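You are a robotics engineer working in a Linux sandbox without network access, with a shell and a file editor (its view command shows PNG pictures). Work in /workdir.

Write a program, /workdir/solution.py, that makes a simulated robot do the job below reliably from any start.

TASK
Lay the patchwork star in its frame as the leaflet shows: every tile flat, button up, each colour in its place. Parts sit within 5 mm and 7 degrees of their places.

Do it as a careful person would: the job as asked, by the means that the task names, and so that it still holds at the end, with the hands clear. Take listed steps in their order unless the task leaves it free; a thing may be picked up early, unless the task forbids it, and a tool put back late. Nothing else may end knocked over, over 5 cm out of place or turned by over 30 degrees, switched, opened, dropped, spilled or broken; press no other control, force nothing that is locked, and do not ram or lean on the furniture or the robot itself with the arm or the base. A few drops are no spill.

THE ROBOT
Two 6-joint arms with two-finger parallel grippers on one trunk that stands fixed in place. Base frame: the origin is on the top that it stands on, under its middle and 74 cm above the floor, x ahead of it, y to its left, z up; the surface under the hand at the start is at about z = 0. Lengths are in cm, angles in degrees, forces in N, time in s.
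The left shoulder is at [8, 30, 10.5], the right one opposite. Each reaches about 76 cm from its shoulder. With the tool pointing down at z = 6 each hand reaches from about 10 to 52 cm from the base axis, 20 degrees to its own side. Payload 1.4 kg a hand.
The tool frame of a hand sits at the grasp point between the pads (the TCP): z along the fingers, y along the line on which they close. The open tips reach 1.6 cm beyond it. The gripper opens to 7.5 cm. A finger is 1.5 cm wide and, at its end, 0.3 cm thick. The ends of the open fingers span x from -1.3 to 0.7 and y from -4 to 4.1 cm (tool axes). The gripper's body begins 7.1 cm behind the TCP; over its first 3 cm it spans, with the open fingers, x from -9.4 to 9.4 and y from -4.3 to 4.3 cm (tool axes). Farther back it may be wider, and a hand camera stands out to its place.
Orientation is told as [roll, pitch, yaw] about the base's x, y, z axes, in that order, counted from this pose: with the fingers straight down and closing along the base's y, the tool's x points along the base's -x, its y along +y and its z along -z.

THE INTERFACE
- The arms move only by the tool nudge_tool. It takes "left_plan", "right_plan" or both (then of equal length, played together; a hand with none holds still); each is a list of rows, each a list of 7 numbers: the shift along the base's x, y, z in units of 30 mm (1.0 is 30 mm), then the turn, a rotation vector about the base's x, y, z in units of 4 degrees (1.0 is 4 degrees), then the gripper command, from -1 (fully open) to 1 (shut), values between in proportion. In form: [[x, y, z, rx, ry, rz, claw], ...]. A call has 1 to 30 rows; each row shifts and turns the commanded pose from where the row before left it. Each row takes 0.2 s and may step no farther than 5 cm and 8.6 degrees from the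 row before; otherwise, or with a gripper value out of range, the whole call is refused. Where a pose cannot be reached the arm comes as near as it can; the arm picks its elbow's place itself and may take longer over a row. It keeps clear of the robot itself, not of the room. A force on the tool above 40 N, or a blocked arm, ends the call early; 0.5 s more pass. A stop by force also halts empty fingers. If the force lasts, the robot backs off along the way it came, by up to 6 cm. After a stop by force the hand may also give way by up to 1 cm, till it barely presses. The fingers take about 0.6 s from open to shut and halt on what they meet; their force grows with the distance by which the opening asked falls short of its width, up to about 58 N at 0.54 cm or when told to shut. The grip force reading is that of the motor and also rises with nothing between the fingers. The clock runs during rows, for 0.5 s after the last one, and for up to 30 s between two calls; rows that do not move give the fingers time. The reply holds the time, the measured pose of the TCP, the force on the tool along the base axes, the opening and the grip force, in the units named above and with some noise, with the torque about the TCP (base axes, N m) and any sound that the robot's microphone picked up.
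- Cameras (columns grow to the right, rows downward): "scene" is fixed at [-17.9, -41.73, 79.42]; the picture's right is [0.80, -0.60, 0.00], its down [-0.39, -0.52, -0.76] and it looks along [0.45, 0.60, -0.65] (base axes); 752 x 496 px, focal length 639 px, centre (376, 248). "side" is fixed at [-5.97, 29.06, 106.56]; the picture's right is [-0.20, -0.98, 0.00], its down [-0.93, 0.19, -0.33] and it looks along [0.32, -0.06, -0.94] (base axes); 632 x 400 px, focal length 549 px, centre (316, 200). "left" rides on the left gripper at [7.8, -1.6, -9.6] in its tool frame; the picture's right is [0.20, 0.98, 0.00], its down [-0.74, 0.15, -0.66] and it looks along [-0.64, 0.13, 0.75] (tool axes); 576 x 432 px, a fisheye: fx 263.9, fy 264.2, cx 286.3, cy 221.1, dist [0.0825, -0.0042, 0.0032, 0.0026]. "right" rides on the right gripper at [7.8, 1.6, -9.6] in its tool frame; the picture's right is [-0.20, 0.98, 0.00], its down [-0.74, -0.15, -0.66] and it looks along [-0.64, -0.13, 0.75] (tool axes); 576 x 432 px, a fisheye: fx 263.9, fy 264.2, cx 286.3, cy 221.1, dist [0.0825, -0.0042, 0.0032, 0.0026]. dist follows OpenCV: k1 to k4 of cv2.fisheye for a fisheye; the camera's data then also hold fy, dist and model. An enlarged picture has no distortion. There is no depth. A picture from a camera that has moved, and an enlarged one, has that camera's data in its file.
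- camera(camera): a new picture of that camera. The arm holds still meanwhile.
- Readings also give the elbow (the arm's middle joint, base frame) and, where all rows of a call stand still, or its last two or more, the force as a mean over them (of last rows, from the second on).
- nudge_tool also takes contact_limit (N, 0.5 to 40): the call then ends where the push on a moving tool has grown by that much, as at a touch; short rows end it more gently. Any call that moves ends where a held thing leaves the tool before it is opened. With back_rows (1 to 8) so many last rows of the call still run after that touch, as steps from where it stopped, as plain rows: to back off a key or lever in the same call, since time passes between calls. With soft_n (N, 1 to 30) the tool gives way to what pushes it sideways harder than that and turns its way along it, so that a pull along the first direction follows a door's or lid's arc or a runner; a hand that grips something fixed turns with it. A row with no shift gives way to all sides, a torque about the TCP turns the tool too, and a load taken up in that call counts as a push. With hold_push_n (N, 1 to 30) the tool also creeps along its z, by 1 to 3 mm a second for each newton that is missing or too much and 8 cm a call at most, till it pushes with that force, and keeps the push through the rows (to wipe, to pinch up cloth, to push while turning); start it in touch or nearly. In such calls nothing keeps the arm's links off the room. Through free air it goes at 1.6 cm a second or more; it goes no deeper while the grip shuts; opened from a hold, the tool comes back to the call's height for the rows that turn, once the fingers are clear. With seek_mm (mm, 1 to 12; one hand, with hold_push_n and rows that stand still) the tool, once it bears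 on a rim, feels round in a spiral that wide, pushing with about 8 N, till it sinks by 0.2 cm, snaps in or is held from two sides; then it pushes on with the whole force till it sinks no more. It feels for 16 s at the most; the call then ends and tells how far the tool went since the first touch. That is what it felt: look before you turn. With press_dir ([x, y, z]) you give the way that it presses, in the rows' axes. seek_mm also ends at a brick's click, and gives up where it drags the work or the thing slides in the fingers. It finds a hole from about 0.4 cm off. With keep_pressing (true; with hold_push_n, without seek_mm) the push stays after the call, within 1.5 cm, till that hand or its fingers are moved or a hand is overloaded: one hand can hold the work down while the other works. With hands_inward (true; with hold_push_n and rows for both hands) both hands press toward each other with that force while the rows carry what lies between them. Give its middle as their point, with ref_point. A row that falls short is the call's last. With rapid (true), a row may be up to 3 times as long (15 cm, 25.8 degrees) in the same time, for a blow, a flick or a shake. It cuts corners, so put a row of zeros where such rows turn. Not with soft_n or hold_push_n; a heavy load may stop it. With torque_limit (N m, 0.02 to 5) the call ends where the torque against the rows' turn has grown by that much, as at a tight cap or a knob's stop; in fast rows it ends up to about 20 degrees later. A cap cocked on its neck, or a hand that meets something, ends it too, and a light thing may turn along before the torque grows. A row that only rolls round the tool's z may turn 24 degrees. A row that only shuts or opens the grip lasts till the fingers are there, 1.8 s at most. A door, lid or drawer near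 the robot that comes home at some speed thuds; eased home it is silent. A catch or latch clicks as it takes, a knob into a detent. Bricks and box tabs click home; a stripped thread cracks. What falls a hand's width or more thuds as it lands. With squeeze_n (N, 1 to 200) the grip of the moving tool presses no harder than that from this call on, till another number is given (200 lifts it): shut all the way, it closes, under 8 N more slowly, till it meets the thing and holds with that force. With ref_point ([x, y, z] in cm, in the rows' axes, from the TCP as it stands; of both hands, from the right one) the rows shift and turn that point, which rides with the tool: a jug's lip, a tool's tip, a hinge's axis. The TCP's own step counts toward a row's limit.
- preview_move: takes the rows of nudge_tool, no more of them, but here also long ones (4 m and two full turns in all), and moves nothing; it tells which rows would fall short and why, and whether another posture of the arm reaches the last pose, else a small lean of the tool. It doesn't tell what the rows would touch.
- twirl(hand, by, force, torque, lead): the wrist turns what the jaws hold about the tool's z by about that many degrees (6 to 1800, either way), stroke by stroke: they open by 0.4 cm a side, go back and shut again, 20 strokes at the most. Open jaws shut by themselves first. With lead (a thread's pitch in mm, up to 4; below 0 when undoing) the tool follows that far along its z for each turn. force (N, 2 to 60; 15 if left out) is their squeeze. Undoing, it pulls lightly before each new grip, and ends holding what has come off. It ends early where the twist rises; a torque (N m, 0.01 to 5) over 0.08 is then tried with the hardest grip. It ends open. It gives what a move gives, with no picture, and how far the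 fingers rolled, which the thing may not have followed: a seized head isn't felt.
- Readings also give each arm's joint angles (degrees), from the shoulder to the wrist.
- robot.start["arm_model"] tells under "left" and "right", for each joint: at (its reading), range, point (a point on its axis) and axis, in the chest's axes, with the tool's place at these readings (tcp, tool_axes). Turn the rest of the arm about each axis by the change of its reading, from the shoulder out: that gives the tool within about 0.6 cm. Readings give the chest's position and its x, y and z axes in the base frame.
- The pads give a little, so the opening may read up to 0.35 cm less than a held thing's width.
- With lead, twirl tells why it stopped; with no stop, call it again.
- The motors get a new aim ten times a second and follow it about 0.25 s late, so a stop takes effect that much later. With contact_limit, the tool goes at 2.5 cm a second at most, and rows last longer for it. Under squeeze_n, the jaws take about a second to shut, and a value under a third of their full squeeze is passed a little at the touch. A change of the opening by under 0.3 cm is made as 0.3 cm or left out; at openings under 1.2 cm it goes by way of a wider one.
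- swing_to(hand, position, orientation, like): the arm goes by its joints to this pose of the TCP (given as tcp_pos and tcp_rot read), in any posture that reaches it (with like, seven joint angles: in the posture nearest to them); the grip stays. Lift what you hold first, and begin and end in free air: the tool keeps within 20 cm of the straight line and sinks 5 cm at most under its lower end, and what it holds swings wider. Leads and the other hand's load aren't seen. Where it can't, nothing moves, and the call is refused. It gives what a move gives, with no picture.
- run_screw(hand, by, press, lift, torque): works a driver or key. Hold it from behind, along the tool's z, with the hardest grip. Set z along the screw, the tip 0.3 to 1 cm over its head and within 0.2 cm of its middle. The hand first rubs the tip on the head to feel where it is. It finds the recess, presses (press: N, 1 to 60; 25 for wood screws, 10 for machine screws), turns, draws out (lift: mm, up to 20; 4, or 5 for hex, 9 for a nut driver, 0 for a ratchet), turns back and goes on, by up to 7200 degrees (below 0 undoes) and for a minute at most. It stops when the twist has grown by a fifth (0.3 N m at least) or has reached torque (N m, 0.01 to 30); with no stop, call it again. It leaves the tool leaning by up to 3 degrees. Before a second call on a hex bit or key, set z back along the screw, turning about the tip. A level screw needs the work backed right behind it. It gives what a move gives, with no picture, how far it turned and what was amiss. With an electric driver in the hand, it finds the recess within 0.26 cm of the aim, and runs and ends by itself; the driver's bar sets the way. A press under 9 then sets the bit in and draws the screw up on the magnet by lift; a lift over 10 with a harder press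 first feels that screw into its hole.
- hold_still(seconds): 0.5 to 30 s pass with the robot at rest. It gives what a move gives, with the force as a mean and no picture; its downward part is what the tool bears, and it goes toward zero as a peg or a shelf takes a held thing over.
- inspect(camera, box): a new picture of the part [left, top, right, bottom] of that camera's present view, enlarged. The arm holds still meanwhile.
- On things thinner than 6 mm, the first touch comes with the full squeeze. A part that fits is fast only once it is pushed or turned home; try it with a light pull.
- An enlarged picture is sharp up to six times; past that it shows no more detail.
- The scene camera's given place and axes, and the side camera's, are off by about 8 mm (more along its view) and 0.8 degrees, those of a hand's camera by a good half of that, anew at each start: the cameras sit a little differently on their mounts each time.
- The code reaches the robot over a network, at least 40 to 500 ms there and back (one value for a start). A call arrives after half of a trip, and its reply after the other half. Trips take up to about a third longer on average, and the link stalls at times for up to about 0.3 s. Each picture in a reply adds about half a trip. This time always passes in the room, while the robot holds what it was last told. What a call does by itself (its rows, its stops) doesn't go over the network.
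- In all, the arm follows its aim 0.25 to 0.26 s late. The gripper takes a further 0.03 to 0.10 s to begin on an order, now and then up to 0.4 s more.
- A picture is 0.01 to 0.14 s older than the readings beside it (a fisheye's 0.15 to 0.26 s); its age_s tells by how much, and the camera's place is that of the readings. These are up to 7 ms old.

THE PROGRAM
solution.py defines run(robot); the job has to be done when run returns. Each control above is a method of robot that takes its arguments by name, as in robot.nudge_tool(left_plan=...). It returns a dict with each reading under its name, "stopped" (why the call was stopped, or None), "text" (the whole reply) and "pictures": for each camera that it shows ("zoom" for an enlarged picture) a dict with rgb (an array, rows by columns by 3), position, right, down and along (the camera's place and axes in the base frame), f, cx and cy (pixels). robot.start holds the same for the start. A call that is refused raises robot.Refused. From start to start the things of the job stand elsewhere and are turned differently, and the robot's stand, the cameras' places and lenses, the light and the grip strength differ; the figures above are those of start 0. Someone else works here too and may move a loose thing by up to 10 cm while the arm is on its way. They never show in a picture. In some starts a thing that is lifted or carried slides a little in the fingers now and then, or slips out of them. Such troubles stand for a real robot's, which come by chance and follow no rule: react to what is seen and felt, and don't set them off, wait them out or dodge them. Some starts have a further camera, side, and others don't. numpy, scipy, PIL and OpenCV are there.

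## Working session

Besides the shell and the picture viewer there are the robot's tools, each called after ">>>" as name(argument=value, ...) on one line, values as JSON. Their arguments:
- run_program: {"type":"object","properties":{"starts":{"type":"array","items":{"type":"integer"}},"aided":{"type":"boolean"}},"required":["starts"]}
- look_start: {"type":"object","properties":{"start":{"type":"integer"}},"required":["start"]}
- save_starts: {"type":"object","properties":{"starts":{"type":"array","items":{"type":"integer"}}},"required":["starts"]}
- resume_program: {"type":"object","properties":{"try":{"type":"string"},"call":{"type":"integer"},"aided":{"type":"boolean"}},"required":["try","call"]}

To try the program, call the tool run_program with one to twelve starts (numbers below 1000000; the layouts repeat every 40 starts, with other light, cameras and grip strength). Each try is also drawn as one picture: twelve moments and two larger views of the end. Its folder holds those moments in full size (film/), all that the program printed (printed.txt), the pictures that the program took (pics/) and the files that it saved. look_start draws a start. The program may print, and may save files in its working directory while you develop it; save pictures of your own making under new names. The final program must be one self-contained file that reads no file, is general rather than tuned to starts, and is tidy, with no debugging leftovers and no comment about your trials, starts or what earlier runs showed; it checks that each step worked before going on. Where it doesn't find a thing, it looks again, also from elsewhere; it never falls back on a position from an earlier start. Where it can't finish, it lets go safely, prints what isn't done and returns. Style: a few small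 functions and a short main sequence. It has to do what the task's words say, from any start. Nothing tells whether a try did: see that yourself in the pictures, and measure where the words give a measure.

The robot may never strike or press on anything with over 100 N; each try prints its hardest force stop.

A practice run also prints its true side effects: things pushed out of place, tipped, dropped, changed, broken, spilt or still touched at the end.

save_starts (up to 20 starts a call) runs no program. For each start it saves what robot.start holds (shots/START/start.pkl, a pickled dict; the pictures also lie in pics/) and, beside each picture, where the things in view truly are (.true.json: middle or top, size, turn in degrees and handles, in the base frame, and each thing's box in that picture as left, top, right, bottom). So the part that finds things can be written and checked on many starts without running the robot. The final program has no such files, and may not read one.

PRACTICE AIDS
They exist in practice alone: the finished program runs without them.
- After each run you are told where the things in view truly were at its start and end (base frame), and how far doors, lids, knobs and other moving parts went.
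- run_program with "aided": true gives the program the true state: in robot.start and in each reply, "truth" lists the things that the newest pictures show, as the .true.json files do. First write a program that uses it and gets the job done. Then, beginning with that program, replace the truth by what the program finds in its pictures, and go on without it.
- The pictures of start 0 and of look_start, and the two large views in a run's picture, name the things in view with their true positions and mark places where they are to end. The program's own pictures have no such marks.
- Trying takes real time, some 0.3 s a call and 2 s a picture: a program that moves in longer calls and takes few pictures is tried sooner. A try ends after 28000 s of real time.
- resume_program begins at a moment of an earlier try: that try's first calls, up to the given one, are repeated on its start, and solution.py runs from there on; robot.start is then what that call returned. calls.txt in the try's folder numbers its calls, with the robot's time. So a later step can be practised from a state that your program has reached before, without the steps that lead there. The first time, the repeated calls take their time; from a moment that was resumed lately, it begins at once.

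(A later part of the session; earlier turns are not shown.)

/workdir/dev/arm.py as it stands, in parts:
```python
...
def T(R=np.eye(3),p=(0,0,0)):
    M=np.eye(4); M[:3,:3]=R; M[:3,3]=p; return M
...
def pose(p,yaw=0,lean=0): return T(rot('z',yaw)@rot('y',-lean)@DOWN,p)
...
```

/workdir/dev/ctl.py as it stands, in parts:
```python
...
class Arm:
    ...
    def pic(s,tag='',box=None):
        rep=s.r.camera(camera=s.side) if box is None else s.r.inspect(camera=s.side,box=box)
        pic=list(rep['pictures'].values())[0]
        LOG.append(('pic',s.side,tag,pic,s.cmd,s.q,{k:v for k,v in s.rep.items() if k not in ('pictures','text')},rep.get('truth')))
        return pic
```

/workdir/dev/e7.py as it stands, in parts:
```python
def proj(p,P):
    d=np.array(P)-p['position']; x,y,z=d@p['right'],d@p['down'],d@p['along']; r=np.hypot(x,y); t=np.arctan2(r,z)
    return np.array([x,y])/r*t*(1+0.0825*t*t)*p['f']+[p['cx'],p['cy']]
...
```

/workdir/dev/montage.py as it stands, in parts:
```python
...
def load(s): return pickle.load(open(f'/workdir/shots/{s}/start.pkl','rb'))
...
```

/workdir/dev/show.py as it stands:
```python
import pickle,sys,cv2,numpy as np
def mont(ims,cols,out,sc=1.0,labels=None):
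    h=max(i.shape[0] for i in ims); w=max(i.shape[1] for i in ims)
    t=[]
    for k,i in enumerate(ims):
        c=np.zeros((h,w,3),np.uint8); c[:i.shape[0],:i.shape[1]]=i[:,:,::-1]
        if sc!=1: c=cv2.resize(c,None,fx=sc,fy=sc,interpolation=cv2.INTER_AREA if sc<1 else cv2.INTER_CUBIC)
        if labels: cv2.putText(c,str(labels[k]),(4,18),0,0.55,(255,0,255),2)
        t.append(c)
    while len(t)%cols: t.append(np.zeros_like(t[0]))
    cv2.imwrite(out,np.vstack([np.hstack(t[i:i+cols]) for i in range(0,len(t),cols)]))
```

View /workdir/out/a.png

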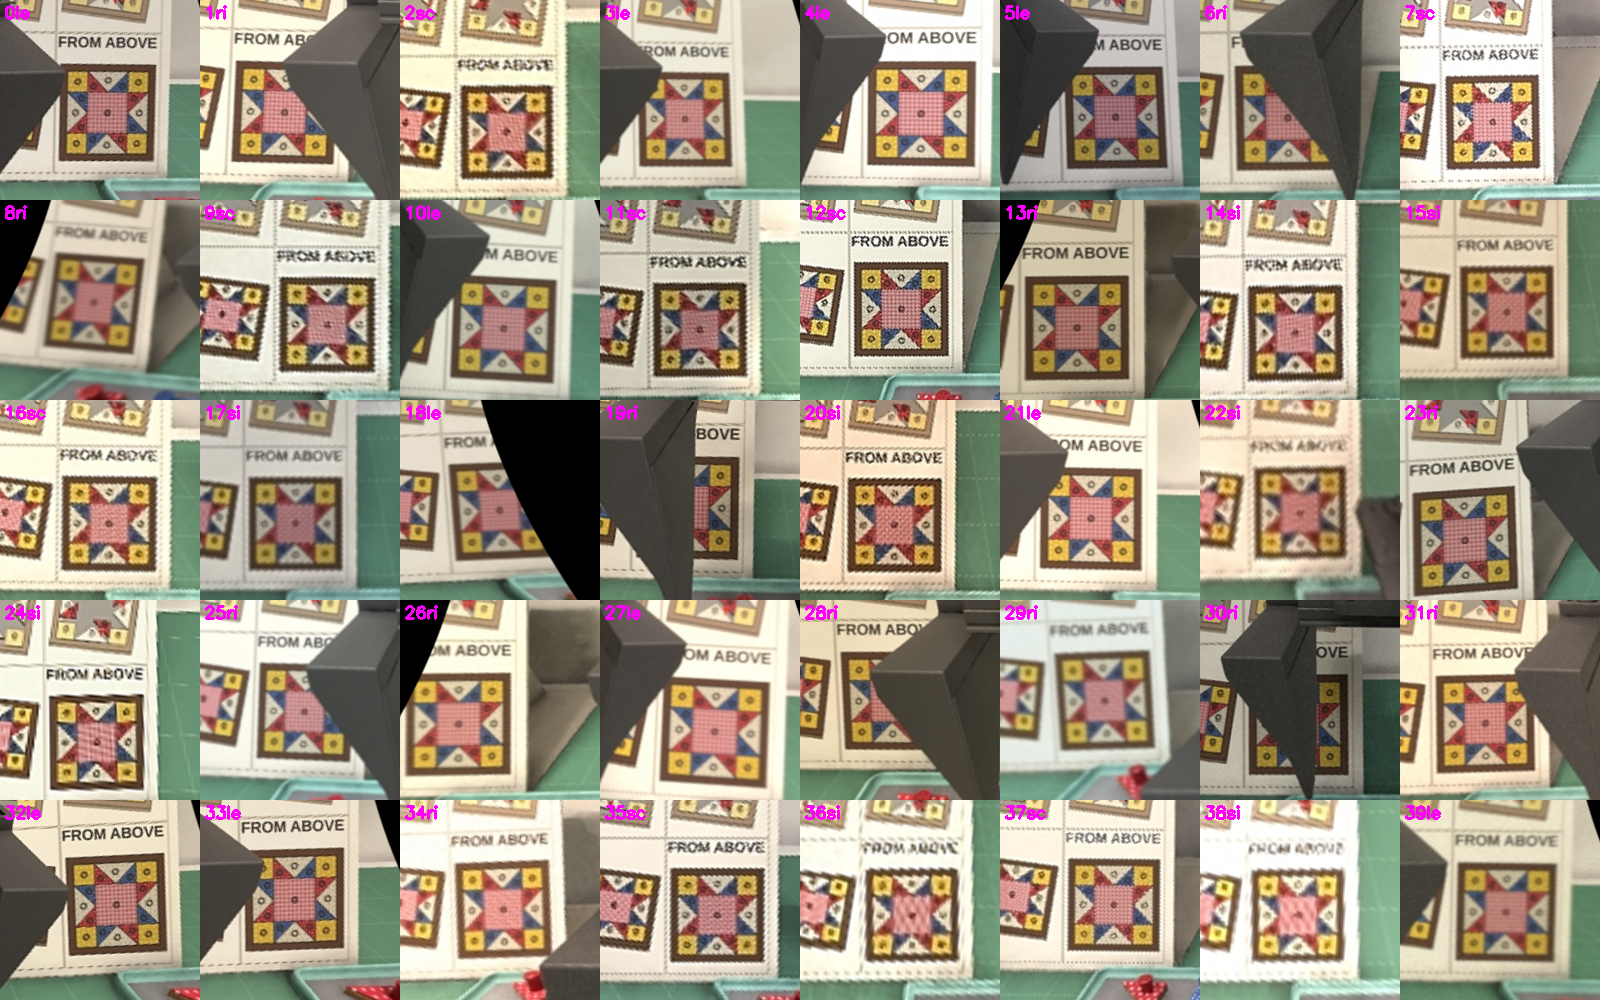

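```bash
mkdir -p /workdir/src; cd /workdir/src; cat > a_geo.py <<'EOF'
"""Lays the patchwork star tile by tile, in the leaflet's order, guided by the hand cameras."""
from itertools import product
from types import SimpleNamespace as Record

import cv2
import numpy as np
from numpy.linalg import inv, norm
from scipy.ndimage import gaussian_filter1d
from scipy.spatial.transform import Rotation

# ---------------------------------------------------------------- poses (4 x 4; cm and degrees)


def shift(x=0, y=0, z=0):
    M = np.eye(4)
    M[:3, 3] = x, y, z
    return M


def turn(axis, angle):
    i, j = dict(x=(1, 2), y=(2, 0), z=(0, 1))[axis]
    c, s = np.cos(np.radians(angle)), np.sin(np.radians(angle))
    M = np.eye(4)
    M[[i, i, j, j], [i, j, i, j]] = c, -s, s, c
    return M


def flat(x, y, z, yaw):
    return shift(x, y, z) @ turn('z', yaw)


def from_vector(v):
    M = shift(*v[:3])
    M[:3, :3] = Rotation.from_rotvec(v[3:], degrees=True).as_matrix()
    return M


def to_vector(M):
    return np.r_[M[:3, 3], Rotation.from_matrix(M[:3, :3]).as_rotvec(degrees=True)]


def yaw_of(M):
    return np.degrees(np.arctan2(M[1, 0] - M[0, 1], M[0, 0] + M[1, 1]))


def apart(A, B):
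    return norm(A[:2, 3] - B[:2, 3])


def moved(M, points):
    return np.asarray(points) @ M[:3, :3].T + M[:3, 3]


def unit(v):
    return v / norm(v, axis=-1, keepdims=True)


def at_height(points, z):
    return np.c_[points, np.full(len(points), z)]


def square(half):
    return half * np.array([[1., -1], [1, 1], [-1, 1], [-1, -1]])


def circle(radius, n=12):
    angles = np.arange(n) * 2 * np.pi / n
    return radius * np.c_[np.cos(angles), np.sin(angles)]


def triangle(*corners):
    return np.array(corners) - np.mean(corners, 0)


# ---------------------------------------------------------------- the kit

INNER, OUTER, FLOOR, RIM = 9.0, 10.6, 1.4, 2.0
THICK, FABRIC, BUTTON_RADIUS, BUTTON_TOP = 0.8, 0.1, 0.72, 2.4
POINT = triangle([0, 0], [4.4, 0], [0, 4.4])
SHAPE = dict(yellow=square(2.22), white=triangle([-4.43, 0], [0, -4.43], [4.43, 0]), red=POINT, blue=POINT,
             pink=square(4.47))
SYMMETRY = dict(yellow=90, white=360, red=360, blue=360, pink=90, frame=90)
TINT = dict(yellow=(0, 1, -0.5), white=(0, 1, 0), red=(1, -1, 0), blue=(-0.7, 0, 0.7), pink=(0.7, 0, 0.3),
            frame=(1, -1, -0.5), finger=(0, -1, 0))

EOF
cat > b_vis.py <<'EOF'
# ---------------------------------------------------------------- seeing


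class Picture:
    """A hand camera's picture, with its pose and a mask of what shows the table."""

    def __init__(self, data):
        self.rgb = data['rgb'].astype(np.float32)
        self.focal = np.array([data['f'], data.get('fy', data['f'])])
        self.centre = np.array([data['cx'], data['cy']])
        self.fisheye = data['dist'] if data.get('model') == 'fisheye' else None
        axes = Rotation.from_matrix(np.transpose([data['right'], data['down'], data['along']]))
        self.pose = from_vector(np.r_[data['position'], axes.as_rotvec(degrees=True)])
        v, u = np.indices(self.rgb.shape[:2])
        radius = np.hypot(u - self.centre[0], v - self.centre[1])
        self.clear = np.uint8(radius < (np.inf if self.fisheye is None else 1.1 * self.focal[0]))

    def project(self, points):
        P = moved(inv(self.pose), points)
        if self.fisheye is None:
            return P[..., :2] / np.maximum(P[..., 2:], 0.5) * self.focal + self.centre
        r = np.hypot(P[..., 0], P[..., 1]) + 1e-9
        t = np.minimum(np.arctan2(r, P[..., 2]), 1.4)
        bent = t * np.polyval([*self.fisheye[::-1], 1], t * t)
        return P[..., :2] * (bent / r)[..., None] * self.focal + self.centre

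    def cover(self, mask, points):
        """Blanks out what a convex body with these corners hides."""
        cv2.fillConvexPoly(mask, cv2.convexHull(np.int32(np.round(self.project(points)))), 0)


def sample(image, uv):
    uv = uv.astype(np.float32)
    return cv2.remap(image, uv[..., 0], uv[..., 1], cv2.INTER_LINEAR)


def prism(points, low, high):
    return np.vstack([at_height(points, low), at_height(points, high)])


def along(a, b, margin=0.3):
    """Points on the edge from a to b, each with the edge's direction."""
    steps = np.arange(margin, norm(b - a) - margin, 0.25)[:, None]
    return np.c_[a + steps * unit(b - a), np.tile(unit(b - a), (len(steps), 1))]


def outline(kind, eye):
    """The edges of a thing's colour as seen from eye, with the colour on their left."""
    if kind == 'frame':
        loops = [(square(OUTER), RIM, 0), (square(INNER)[::-1], RIM, FLOOR)]
    else:
        loops = [(SHAPE[kind], THICK, THICK - FABRIC)]
    edges = []
    for corners, top, foot in loops:
        for a, b in zip(corners, np.roll(corners, -1, 0)):
            facing = np.linalg.det([b - a, eye[:2] - a]) < 0
            edges.append(along(*at_height([a, b], foot if facing else top)))
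    return edges


def find_edges(pic, clear, points, ways, tints, reach):
    """Searches across each edge point for the sharpest fall of its tint."""
    uv = pic.project(points)
    tangent = (pic.project(points + 0.01 * ways) - uv) * 100
    normal = unit(tangent)[:, ::-1] * [-1, 1]
    scale = pic.focal[0] / norm(points - pic.pose[:3, 3], axis=1)
    span = np.maximum(reach * scale, 3)
    steps = np.linspace(-1.5, 1.5, 31)
    line = uv[:, None] + (span[:, None] * steps)[..., None] * normal[:, None]
    tint = sum(sample(pic.rgb, line + s * tangent[:, None]) for s in (-0.16, -0.08, 0, 0.08, 0.16)) / 5
    fall = -gaussian_filter1d((tint * tints[:, None]).sum(2), 1.5, axis=1, order=1)
    free = sample(clear, line) > 0
    best = 4 + (fall * free * np.exp(-0.5 * steps ** 2))[:, 4:-4].argmax(1)
    a, b, c = (fall[np.arange(len(uv)), best + k] for k in (-1, 0, 1))
    offset = steps[best] + 0.1 * np.clip(0.5 * (c - a) / np.maximum(2 * b - a - c, 1e-6), -1, 1)
    return Record(uv=uv + (offset * span)[:, None] * normal, normal=normal, scale=scale, shown=free[:, 11:20].all(1),
                  found=(b > 1.5) & (b >= a) & (b >= c))


def fit(pic, kind, pose, slack, reach, riders=(), edges=None):
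    """Fits a thing's pose, and the places of the tiles that ride on it, to the edges in a picture.

    slack tells how far the pose may be off along and about its axes, reach how far to search (cm).
    Gives the pose, the riders' poses and, for each thing, the share of each edge that shows and that fits.
    """
    kinds = [kind] + [k for k, _ in riders]
    places = [np.eye(4)] + [M for _, M in riders]
    edges = [edges] if edges else [outline(k, (inv(pose @ M) @ pic.pose)[:3, 3]) for k, M in zip(kinds, places)]
    marks = [np.vstack(e) for e in edges]
    owner = np.repeat(np.arange(len(kinds)), [len(m) for m in marks])
    tints = np.array([TINT[k] for k in kinds])[owner]
    slack = np.r_[slack, [0.25, 0.25, 4] * len(riders)]
    x = np.zeros(len(slack))

    def placed(x):
        return [M @ flat(a, b, 0, c) for M, (a, b, c) in zip(places, np.r_[0, 0, 0, x[6:]].reshape(-1, 3))]

    def points(x, ahead=0):
        local = [moved(M, m[:, :3] + ahead * m[:, 3:]) for M, m in zip(placed(x), marks)]
        return moved(pose @ from_vector(x[:6]), np.vstack(local))

    for reach in np.geomspace(reach, 0.1, 5):
        clear = pic.clear.copy()
        for k, M in zip(kinds, placed(x)):
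            if k in SHAPE:
                pic.cover(clear, moved(pose @ from_vector(x[:6]) @ M, prism(circle(BUTTON_RADIUS), THICK, BUTTON_TOP)))
        seen = find_edges(pic, clear, points(x), points(x, 1) - points(x), tints, reach)

        def misses(x):
            return ((pic.project(points(x)) - seen.uv) * seen.normal).sum(1) / np.hypot(0.04 * seen.scale, 0.9)

        miss, J = misses(x), np.zeros((len(owner), len(x)))
        for k in range(min(len(x), 9)):
            columns = [k] if k < 6 else np.arange(k, len(x), 3)
            nudged = x + 0.01 * np.isin(np.arange(len(x)), columns)
            J[np.arange(len(owner)), k if k < 6 else k + 3 * np.maximum(owner - 1, 0)] += (misses(nudged) - miss) * 100
        for width in reach * np.array([20, 10, 7, 5, 5]):
            weight = seen.shown * seen.found / (1 + (miss / width) ** 2)
            step = -np.linalg.solve(J.T * weight @ J + np.diag(slack ** -2.), J.T * weight @ miss + x / slack ** 2)
            x, miss = x + step, miss + J @ step
    good = seen.shown & seen.found & (abs(miss) < 1.3)
    cuts = np.cumsum([len(e) for thing in edges for e in thing])[:-1]
    shares = np.array([[s.mean(), g.mean()] for s, g in zip(np.split(seen.shown, cuts), np.split(good, cuts))])
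    shares = np.split(shares, np.cumsum([len(thing) for thing in edges])[:-1])
    DEBUG.update(seen=seen, good=good, miss=miss, owner=owner, uv=pic.project(points(x)), cuts=cuts)  # DEV
    return Record(pose=pose @ from_vector(x[:6]), riders=placed(x)[1:], shares=shares)


def likeness(kind, rgb):
    """How much each pixel has the kind's colour."""
    r, g, b = np.moveaxis(np.log(rgb + 12), -1, 0)
    if kind == 'yellow':
        return np.clip(np.minimum(r, g) - b, 0, 0.5) + 0.5 * g
    if kind == 'white':
        return np.minimum(np.minimum(r, g), b)
    if kind == 'red':
        return np.clip(r - g - np.maximum(g - b, 0), 0, 0.7)
    if kind == 'blue':
        return np.clip(b - np.maximum(r, g), 0, 0.4)
    if kind == 'pink':
        return r + 0.5 * np.clip(r - g, -0.2, 0.3) - np.maximum(g - b, 0)
    return np.clip(np.minimum(r - g, 2 * (g - b) + 0.05), 0, 0.3)


def template(kind, yaw, grain):
    """Masks of the kind's shape, and of the shape with its surroundings, from above."""
    half = int(grain * (16.5 if kind == 'frame' else norm(SHAPE[kind], axis=1).max() + 1))
    size = (2 * half + 1,) * 2
    shape = np.zeros(np.multiply(size, 4), np.uint8)
    for corners, ink in [(square(OUTER), 255), (square(INNER), 0)] if kind == 'frame' else [(SHAPE[kind], 255)]:
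        corners = (corners @ turn('z', yaw)[:2, :2].T)[:, ::-1]
        cv2.fillConvexPoly(shape, np.int32((corners * grain + half + 0.5) * 64 - 8), ink, shift=4)
    wide = cv2.dilate(shape, cv2.getStructuringElement(cv2.MORPH_ELLIPSE, (2 * int(grain * 3.6) + 1,) * 2))
    return [np.float32(cv2.resize(m, size, interpolation=cv2.INTER_AREA)) / 255 for m in (shape, wide)]


def candidates(pic, kind, centre, reach, level):
    """Rough poses, best first, at which a thing that lies at this level matches the picture."""
    grain, top, least = (1.5, level + RIM, 0.4) if kind == 'frame' else (3, level + THICK, 0.6)
    steps = np.arange(-reach, reach, 1 / grain)
    grid = np.stack(np.meshgrid(steps + centre[0], steps + centre[1], [top], indexing='ij'), -1)[:, :, 0]
    uv, height = pic.project(grid), pic.pose[2, 3] - top
    shown = sample(pic.clear, uv) * (norm(grid[..., :2] - pic.pose[:2, 3], axis=-1) < 2.2 * height)
    value = likeness(kind, sample(cv2.GaussianBlur(pic.rgb, (0, 0), 0.07 * pic.focal[0] / height), uv))
    value -= value.mean()
    sums = np.float32(np.dstack([shown, shown * value, shown * value ** 2]))
    best, yaws = np.zeros(shown.shape), np.zeros(shown.shape)
    for yaw in range(0, SYMMETRY[kind], 5 if kind in ('frame', 'pink') else 10):
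        shape, wide = template(kind, yaw, grain)
        inside, total, _ = cv2.split(cv2.filter2D(sums, -1, shape, borderType=cv2.BORDER_CONSTANT))
        n, first, second = cv2.split(cv2.filter2D(sums, -1, wide, borderType=cv2.BORDER_CONSTANT) + 1e-3)
        spread = (inside - inside ** 2 / n) * (second - first ** 2 / n + 0.03 ** 2 * n)
        score = (total - inside * first / n) / np.sqrt(np.maximum(spread, 1e-6))
        score *= (n > least * wide.sum()) & (inside > least * shape.sum())
        yaws[score > best] = yaw
        best = np.maximum(best, score)
    peaks = np.argwhere((best == cv2.dilate(best, np.ones((9, 9)))) & (best > 0.5))
    return [flat(*grid[i, j, :2], level, yaws[i, j]) for i, j in sorted(peaks, key=lambda p: -best[tuple(p)])]

EOF
cat > ../dev/lib.py <<'EOF'
import sys,glob,pickle,json,time
DEBUG={}
for f in sorted(glob.glob('/workdir/src/[a-y]_*.py')): exec(compile(open(f).read(),f,'exec'))
from show import mont
np.set_printoptions(suppress=True,linewidth=220,precision=2)
def overlay(pic,sc=1,im=None):
    d=DEBUG
    if im is None:
        im=np.uint8(np.clip(pic.rgb*(0.6+0.4*pic.clear[...,None]),0,255)); im=cv2.resize(im,None,fx=sc,fy=sc,interpolation=cv2.INTER_CUBIC)
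    for p,q,s,g in zip(d['uv'],d['seen'].uv,d['seen'].shown,d['good']):
        if abs(p).max()>3000: continue
        cv2.circle(im,tuple(np.int32(((p+0.5)*sc-0.5)*16)),16,(0,255,0) if g else (255,0,0) if s else (0,0,255),-1,cv2.LINE_AA,4)
    return im
def truth(s):
    th={}
    for f in glob.glob(f'/workdir/shots/{s}/pics/*.true.json'):
        for t in json.load(open(f))['things']: th[tuple(t['centre'])]=t
    return list(th.values())
EOF
cd ../dev; cat > t1.py <<'EOF'
from lib import *
L={l[2]:l for l in pickle.load(open('../runs/007_start0/log.pkl','rb')) if l[0]=='pic'}
ims=[]
for k,base,c in (('white','A',(32.5,44)),('pink','A',(43,50)),('red','C',(24.7,3.6)),('blue','C',(31.9,3.6)),('yellow','C',(31.9,-4))):
    p=Picture(L[base][3]); t0=time.time(); M=candidates(p,k,c,9,0.5)[0]; t1=time.time()
    r=fit(p,k,M,[1,1,.6,2,2,10],0.6); print(k,to_vector(r.pose),r.shares[0].T.ravel(),t1-t0,time.time()-t1)
    z=Picture(L[k][3]); r2=fit(z,k,r.pose,[1,1,1,3,3,10],0.3); print('   ',to_vector(inv(r.pose)@r2.pose),r2.shares[0].T.ravel(),'z',r2.pose[2,3],r2.pose[:2,2]*57)
    ims.append(overlay(z))
p=Picture(L['B'][3]); M=candidates(p,'frame',(30,20),30,0)[0]; r=fit(p,'frame',M,[1,1,1,3,3,10],1.0); print(to_vector(r.pose),r.shares[0].T); ims.append(overlay(p))
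mont(ims,3,'../out/a.png')
EOF
python t1.py
```

```text
white [32.33 44.33  0.47 -0.1  -0.16 88.73] [1. 1. 1. 1. 1. 1.] 0.16871023178100586 0.022556066513061523
    [ 0.08 -0.08 -0.11 -0.53 -0.66  0.19] [1. 1. 1. 1. 1. 1.] z 0.3537046565920293 [-0.71 -0.69]
pink [43.35 54.24  0.34 -1.31 -0.16 43.77] [1.   1.   1.   1.   0.12 0.   0.24 0.94] 0.07790827751159668 0.0202789306640625
    [ 0.18  0.   -0.11 -2.76  0.97 -0.53] [1.   1.   1.   1.   0.12 0.   0.21 0.85] z 0.2237200956754506 [-1.81  3.78]
red [  25.85    3.33    0.21    0.32   -0.32 -176.39] [0.75 0.65 1.   0.75 0.39 0.81] 0.11447405815124512 0.01669621467590332
    [-0.04 -0.02  0.04  0.79  0.98  0.29] [0.94 0.78 1.   0.56 0.74 0.88] z 0.24746099528785437 [-1.24  0.92]
blue [31.55  1.95  0.47 -0.34 -0.87 -2.95] [0.69 1.   1.   0.62 0.91 0.94] 0.1150815486907959 0.01630234718322754
    [ 0.02  0.04  0.03 -0.43 -0.8  -0.02] [0.81 1.   1.   0.75 1.   1.  ] z 0.5073748312226716 [-1.63  0.83]
yellow [39.59  2.78  0.67 -0.58 -1.05  2.79] [0.62 1.   1.   1.   0.5  1.   1.   1.  ] 0.032335519790649414 0.017078876495361328
    [ 0. -0.  0.  0.  0.  0.] [0. 0. 0. 0. 0. 0. 0. 0.] z 0.6669964001984166 [-1.06  0.55]Traceback (most recent call last):
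  File "/workdir/dev/t1.py", line 9, in <module>
    p=Picture(L['B'][3]); M=candidates(p,'frame',(30,20),30,0)[0]; r=fit(p,'frame',M,[1,1,1,3,3,10],1.0); print(to_vector(r.pose),r.shares[0].T); ims.append(overlay(p))
                            ~~~~~~~~~~~~~~~~~~~~~~~~~~~~~~~~~~^^^
IndexError: list index out of range
```

View /workdir/out/a.png

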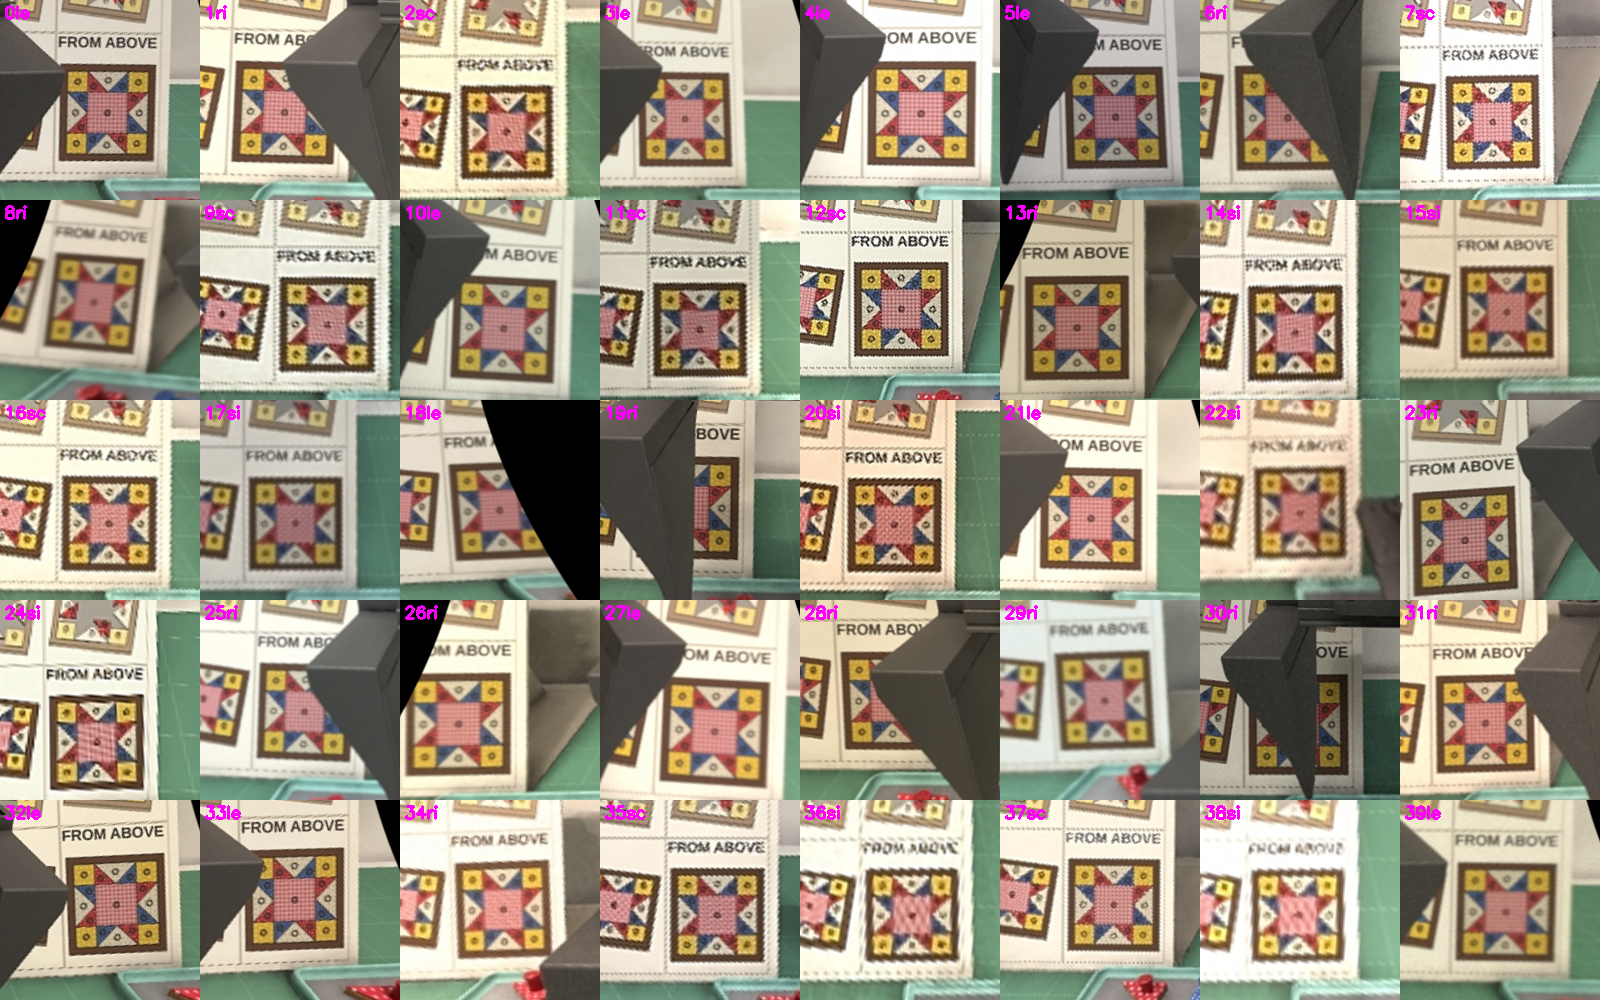

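```bash
cd /workdir/src; cat > c_hand.py <<'EOF'

def finger_edges(opening):
    """The fingers' silhouette in the tool's frame, as the hand camera sees it."""
    rim = np.array([[-3.5, 0, -2.0], [-2.75, 0, -0.8], [-0.82, 0, 1.5], [0.17, 0, 1.5], [0.16, 0.22, 1.57],
                    [0.02, 0.85, -1.0], [-0.15, 2.0, -3.1]]) + [0, opening / 2, 0]
    edges = []
    for line in (rim[::-1], rim * [1, -1, 1]):
        edges += [along(a, b, 0.1) for a, b in zip(line, line[1:])]
    return edges


def cover_hand(pic, tool, opening):
    """Masks the fingers and the gripper's body."""
    rings = [(1.7, -0.95, 0.3, 0.35), (-1.0, -3.1, 0.5, 1.0), (-4.6, -5.6, 0.6, 3.0), (-7.1, -6.0, 0.6, 3.0)]
    for side, (low, high) in product((1, -1), zip(rings, rings[1:])):
        pic.cover(pic.clear, moved(tool, [(x, side * (opening / 2 + y), z) for z, back, front, wide in (low, high)
                                          for x in (back, front) for y in (-0.08, wide)]))
    if pic.fisheye is not None:
        pic.clear[int(pic.centre[1] + 0.4 * pic.focal[1]):] = 0

EOF
cd ../dev; cat > t2.py <<'EOF'
from lib import *
DOWN=np.diag([-1.,1,-1,1])
def toolof(d,side):
    r=d[side+'_tcp_rot']; return shift(*d[side+'_tcp_pos'])@turn('z',r[2])@turn('y',r[1])@turn('x',r[0])@DOWN
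ims=[];V={'left':[],'right':[]};lab=[]
for s in range(40):
    d=pickle.load(open(f'../shots/{s}/start.pkl','rb'))
    for side in ('left','right'):
        p=Picture(d['pictures'][side]); p.pose=inv(toolof(d,side))@p.pose
        rgb=p.rgb; p.rgb=60*np.log(np.clip(rgb,20,140))
        r=fit(p,'finger',np.eye(4),[.5,.5,.5,1,1,1],1.2,edges=finger_edges(d[side+'_gripper_width'])); p.rgb=rgb
        q=DEBUG['good'].mean(); V[side].append(np.r_[to_vector(r.pose),q,r.shares[0][:,1]])
        if s<12:
            cover_hand(p,r.pose,7.5); ims.append(overlay(p,2)[260:700,140:1000]); lab.append(f'{s}{side} {q:.2f}')
for k,v in V.items():
    v=np.array(v); print(k,np.median(v,0),'\n',v[:,:6].std(0),np.sort(v[:,6]))
mont(ims[:15],3,'../out/a.png',0.7,lab)
EOF
python t2.py
```

```text
left [ 0.32 -0.03  0.05  0.77  0.86  0.2   0.86  1.    0.9   0.    1.    0.92  1.    0.4   0.92  1.    1.    1.    0.89] 
 [0.41 0.26 0.4  0.3  0.21 0.21] [0.76 0.78 0.78 0.8  0.8  0.8  0.82 0.82 0.83 0.83 0.83 0.83 0.84 0.84 0.84 0.84 0.85 0.85 0.85 0.85 0.87 0.87 0.87 0.88 0.88 0.88 0.88 0.89 0.9  0.9  0.9  0.9  0.9  0.9  0.91 0.91 0.93 0.94 0.94 0.96]
right [ 0.35 -0.09  0.06 -0.63  0.86 -0.07  0.79  0.89  0.9   1.    1.    0.92  0.6   1.    0.83  0.75  0.    0.75  0.89] 
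 [0.39 0.36 0.44 0.31 0.22 0.27] [0.66 0.68 0.68 0.7  0.7  0.71 0.72 0.76 0.77 0.77 0.77 0.77 0.77 0.77 0.78 0.78 0.78 0.78 0.78 0.79 0.79 0.8  0.82 0.82 0.82 0.83 0.83 0.84 0.85 0.85 0.85 0.85 0.87 0.87 0.87 0.89 0.89 0.89 0.9  0.98]
```

View /workdir/out/a.png

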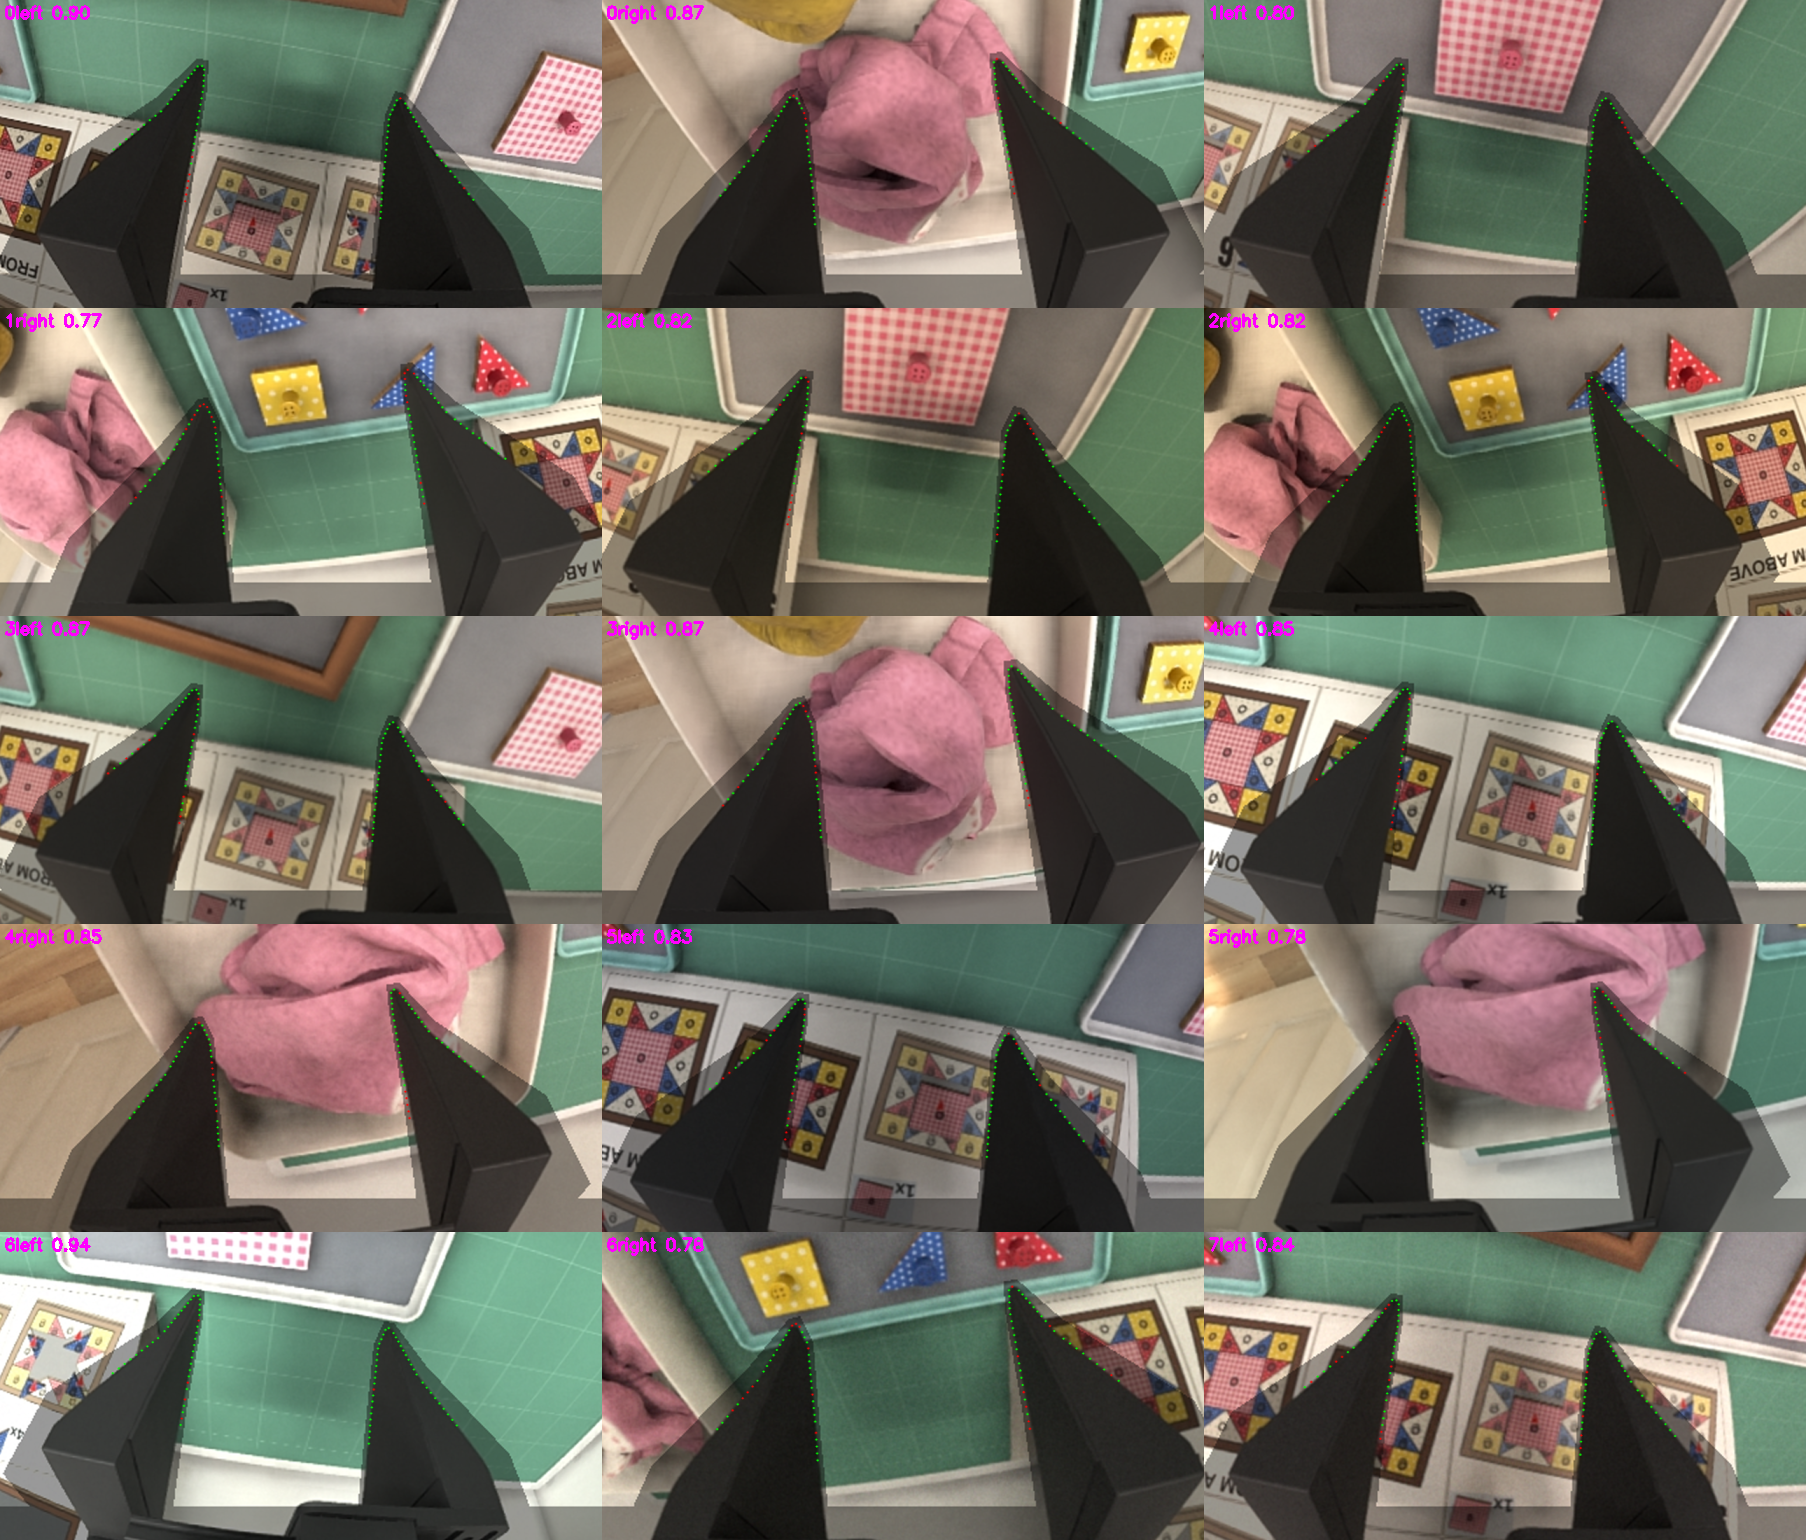

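```bash
cd /workdir/dev; cat > t3.py <<'EOF'
from lib import *
from scipy.optimize import least_squares
DOWN=np.diag([-1.,1,-1,1])
def toolof(d,side):
    r=d[side+'_tcp_rot']; return shift(*d[side+'_tcp_pos'])@turn('z',r[2])@turn('y',r[1])@turn('x',r[0])@DOWN
rim0=np.array([[-3.5, 0, -2.0], [-2.75, 0, -0.8], [-0.82, 0, 1.5], [0.17, 0, 1.5], [0.16, 0.22, 1.57],[0.02, 0.85, -1.0], [-0.15, 2.0, -3.1]])+[0.33,0,0.05]
rim=rim0.copy()
def E(rim,w,ref=None):
    out=[]
    ref=rim if ref is None else ref
    for f in (lambda r:(r+[0,w/2,0])[::-1], lambda r:(r+[0,w/2,0])*[1,-1,1]):
        l,l0=f(rim),f(ref)
        for a,b,a0,b0 in zip(l,l[1:],l0,l0[1:]):
            e=along(a0,b0,0.1); t=norm(e[:,:3]-a0,axis=1)/norm(b0-a0); e[:,:3]=a+t[:,None]*(b-a); out.append(e)
    return out
P=[]
for s in range(40):
    d=pickle.load(open(f'../shots/{s}/start.pkl','rb'))
    for side in ('left','right'):
        p=Picture(d['pictures'][side]); p.pose=inv(toolof(d,side))@p.pose; p.rgb=60*np.log(np.clip(p.rgb,20,140)); P.append((p,d[side+'_gripper_width']))
for it in range(6):
    O=[]
    for p,w in P:
        r=fit(p,'finger',np.eye(4),[.5,.5,.5,.4,.4,.4],1.2,edges=E(rim,w)); O.append((to_vector(r.pose),DEBUG['seen'],DEBUG['good'].mean()))
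    V=np.array([o[0] for o in O]); m=V.mean(0); ml=V[::2].mean(0); mr=V[1::2].mean(0)
    print(it,ml,mr,V.std(0),np.percentile([o[2] for o in O],[0,10,50]))
    ref=rim.copy()
    def res(x):
        x=x.reshape(-1,3); e=np.vstack(E(x,7.5,ref))[:,:3]; r=[]
        for k,((p,w),(v,s,_)) in enumerate(zip(P,O)):
            r.append(((p.project(moved(from_vector(v-(ml,mr)[k%2]*[1,0,1,1,1,1]),e))-s.uv)*s.normal).sum(1)*s.found)
        return np.r_[np.concatenate(r)/3,((x-rim0)*[4,8,4]).ravel(),x[:4,1]*30,(x[2:5,2]-rim0[2:5,2])*20]
    rim=least_squares(res,rim.ravel(),loss='soft_l1',f_scale=0.3).x.reshape(-1,3)
print(rim.round(2).tolist())
EOF
python t3.py
```

```text
0 [ 0.02 -0.06  0.02  0.25  0.1  -0.06] [ 0.07 -0.1   0.04 -0.21  0.13  0.06] [0.4  0.31 0.42 0.27 0.06 0.14] [0.61 0.68 0.8 ]
1 [-0.02 -0.06 -0.01  0.1   0.    0.02] [ 0.03 -0.1   0.    0.01  0.04 -0.03] [0.4  0.31 0.43 0.18 0.08 0.13] [0.75 0.84 0.92]
2 [-0.03 -0.06 -0.01  0.09 -0.   -0.  ] [ 0.03 -0.1   0.    0.04  0.03  0.01] [0.4  0.31 0.43 0.18 0.09 0.13] [0.72 0.83 0.93]
3 [-0.03 -0.06 -0.01  0.08 -0.   -0.01] [ 0.03 -0.1   0.    0.03  0.04 -0.  ] [0.4  0.31 0.43 0.18 0.08 0.13] [0.74 0.81 0.91]
4 [-0.03 -0.06 -0.01  0.09 -0.01 -0.01] [ 0.03 -0.1   0.    0.03  0.04 -0.01] [0.4  0.31 0.43 0.18 0.08 0.13] [0.71 0.81 0.92]
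5 [-0.03 -0.06 -0.01  0.08 -0.   -0.  ] [ 0.03 -0.1   0.01  0.04  0.04 -0.01] [0.4  0.31 0.43 0.18 0.08 0.13] [0.71 0.8  0.93]
[[-3.24, 0.11, -1.49], [-2.03, 0.03, -0.07], [-0.54, -0.0, 1.55], [0.41, -0.0, 1.56], [0.62, 0.2, 1.63], [0.58, 0.74, -1.16], [0.59, 1.52, -3.04]]
```

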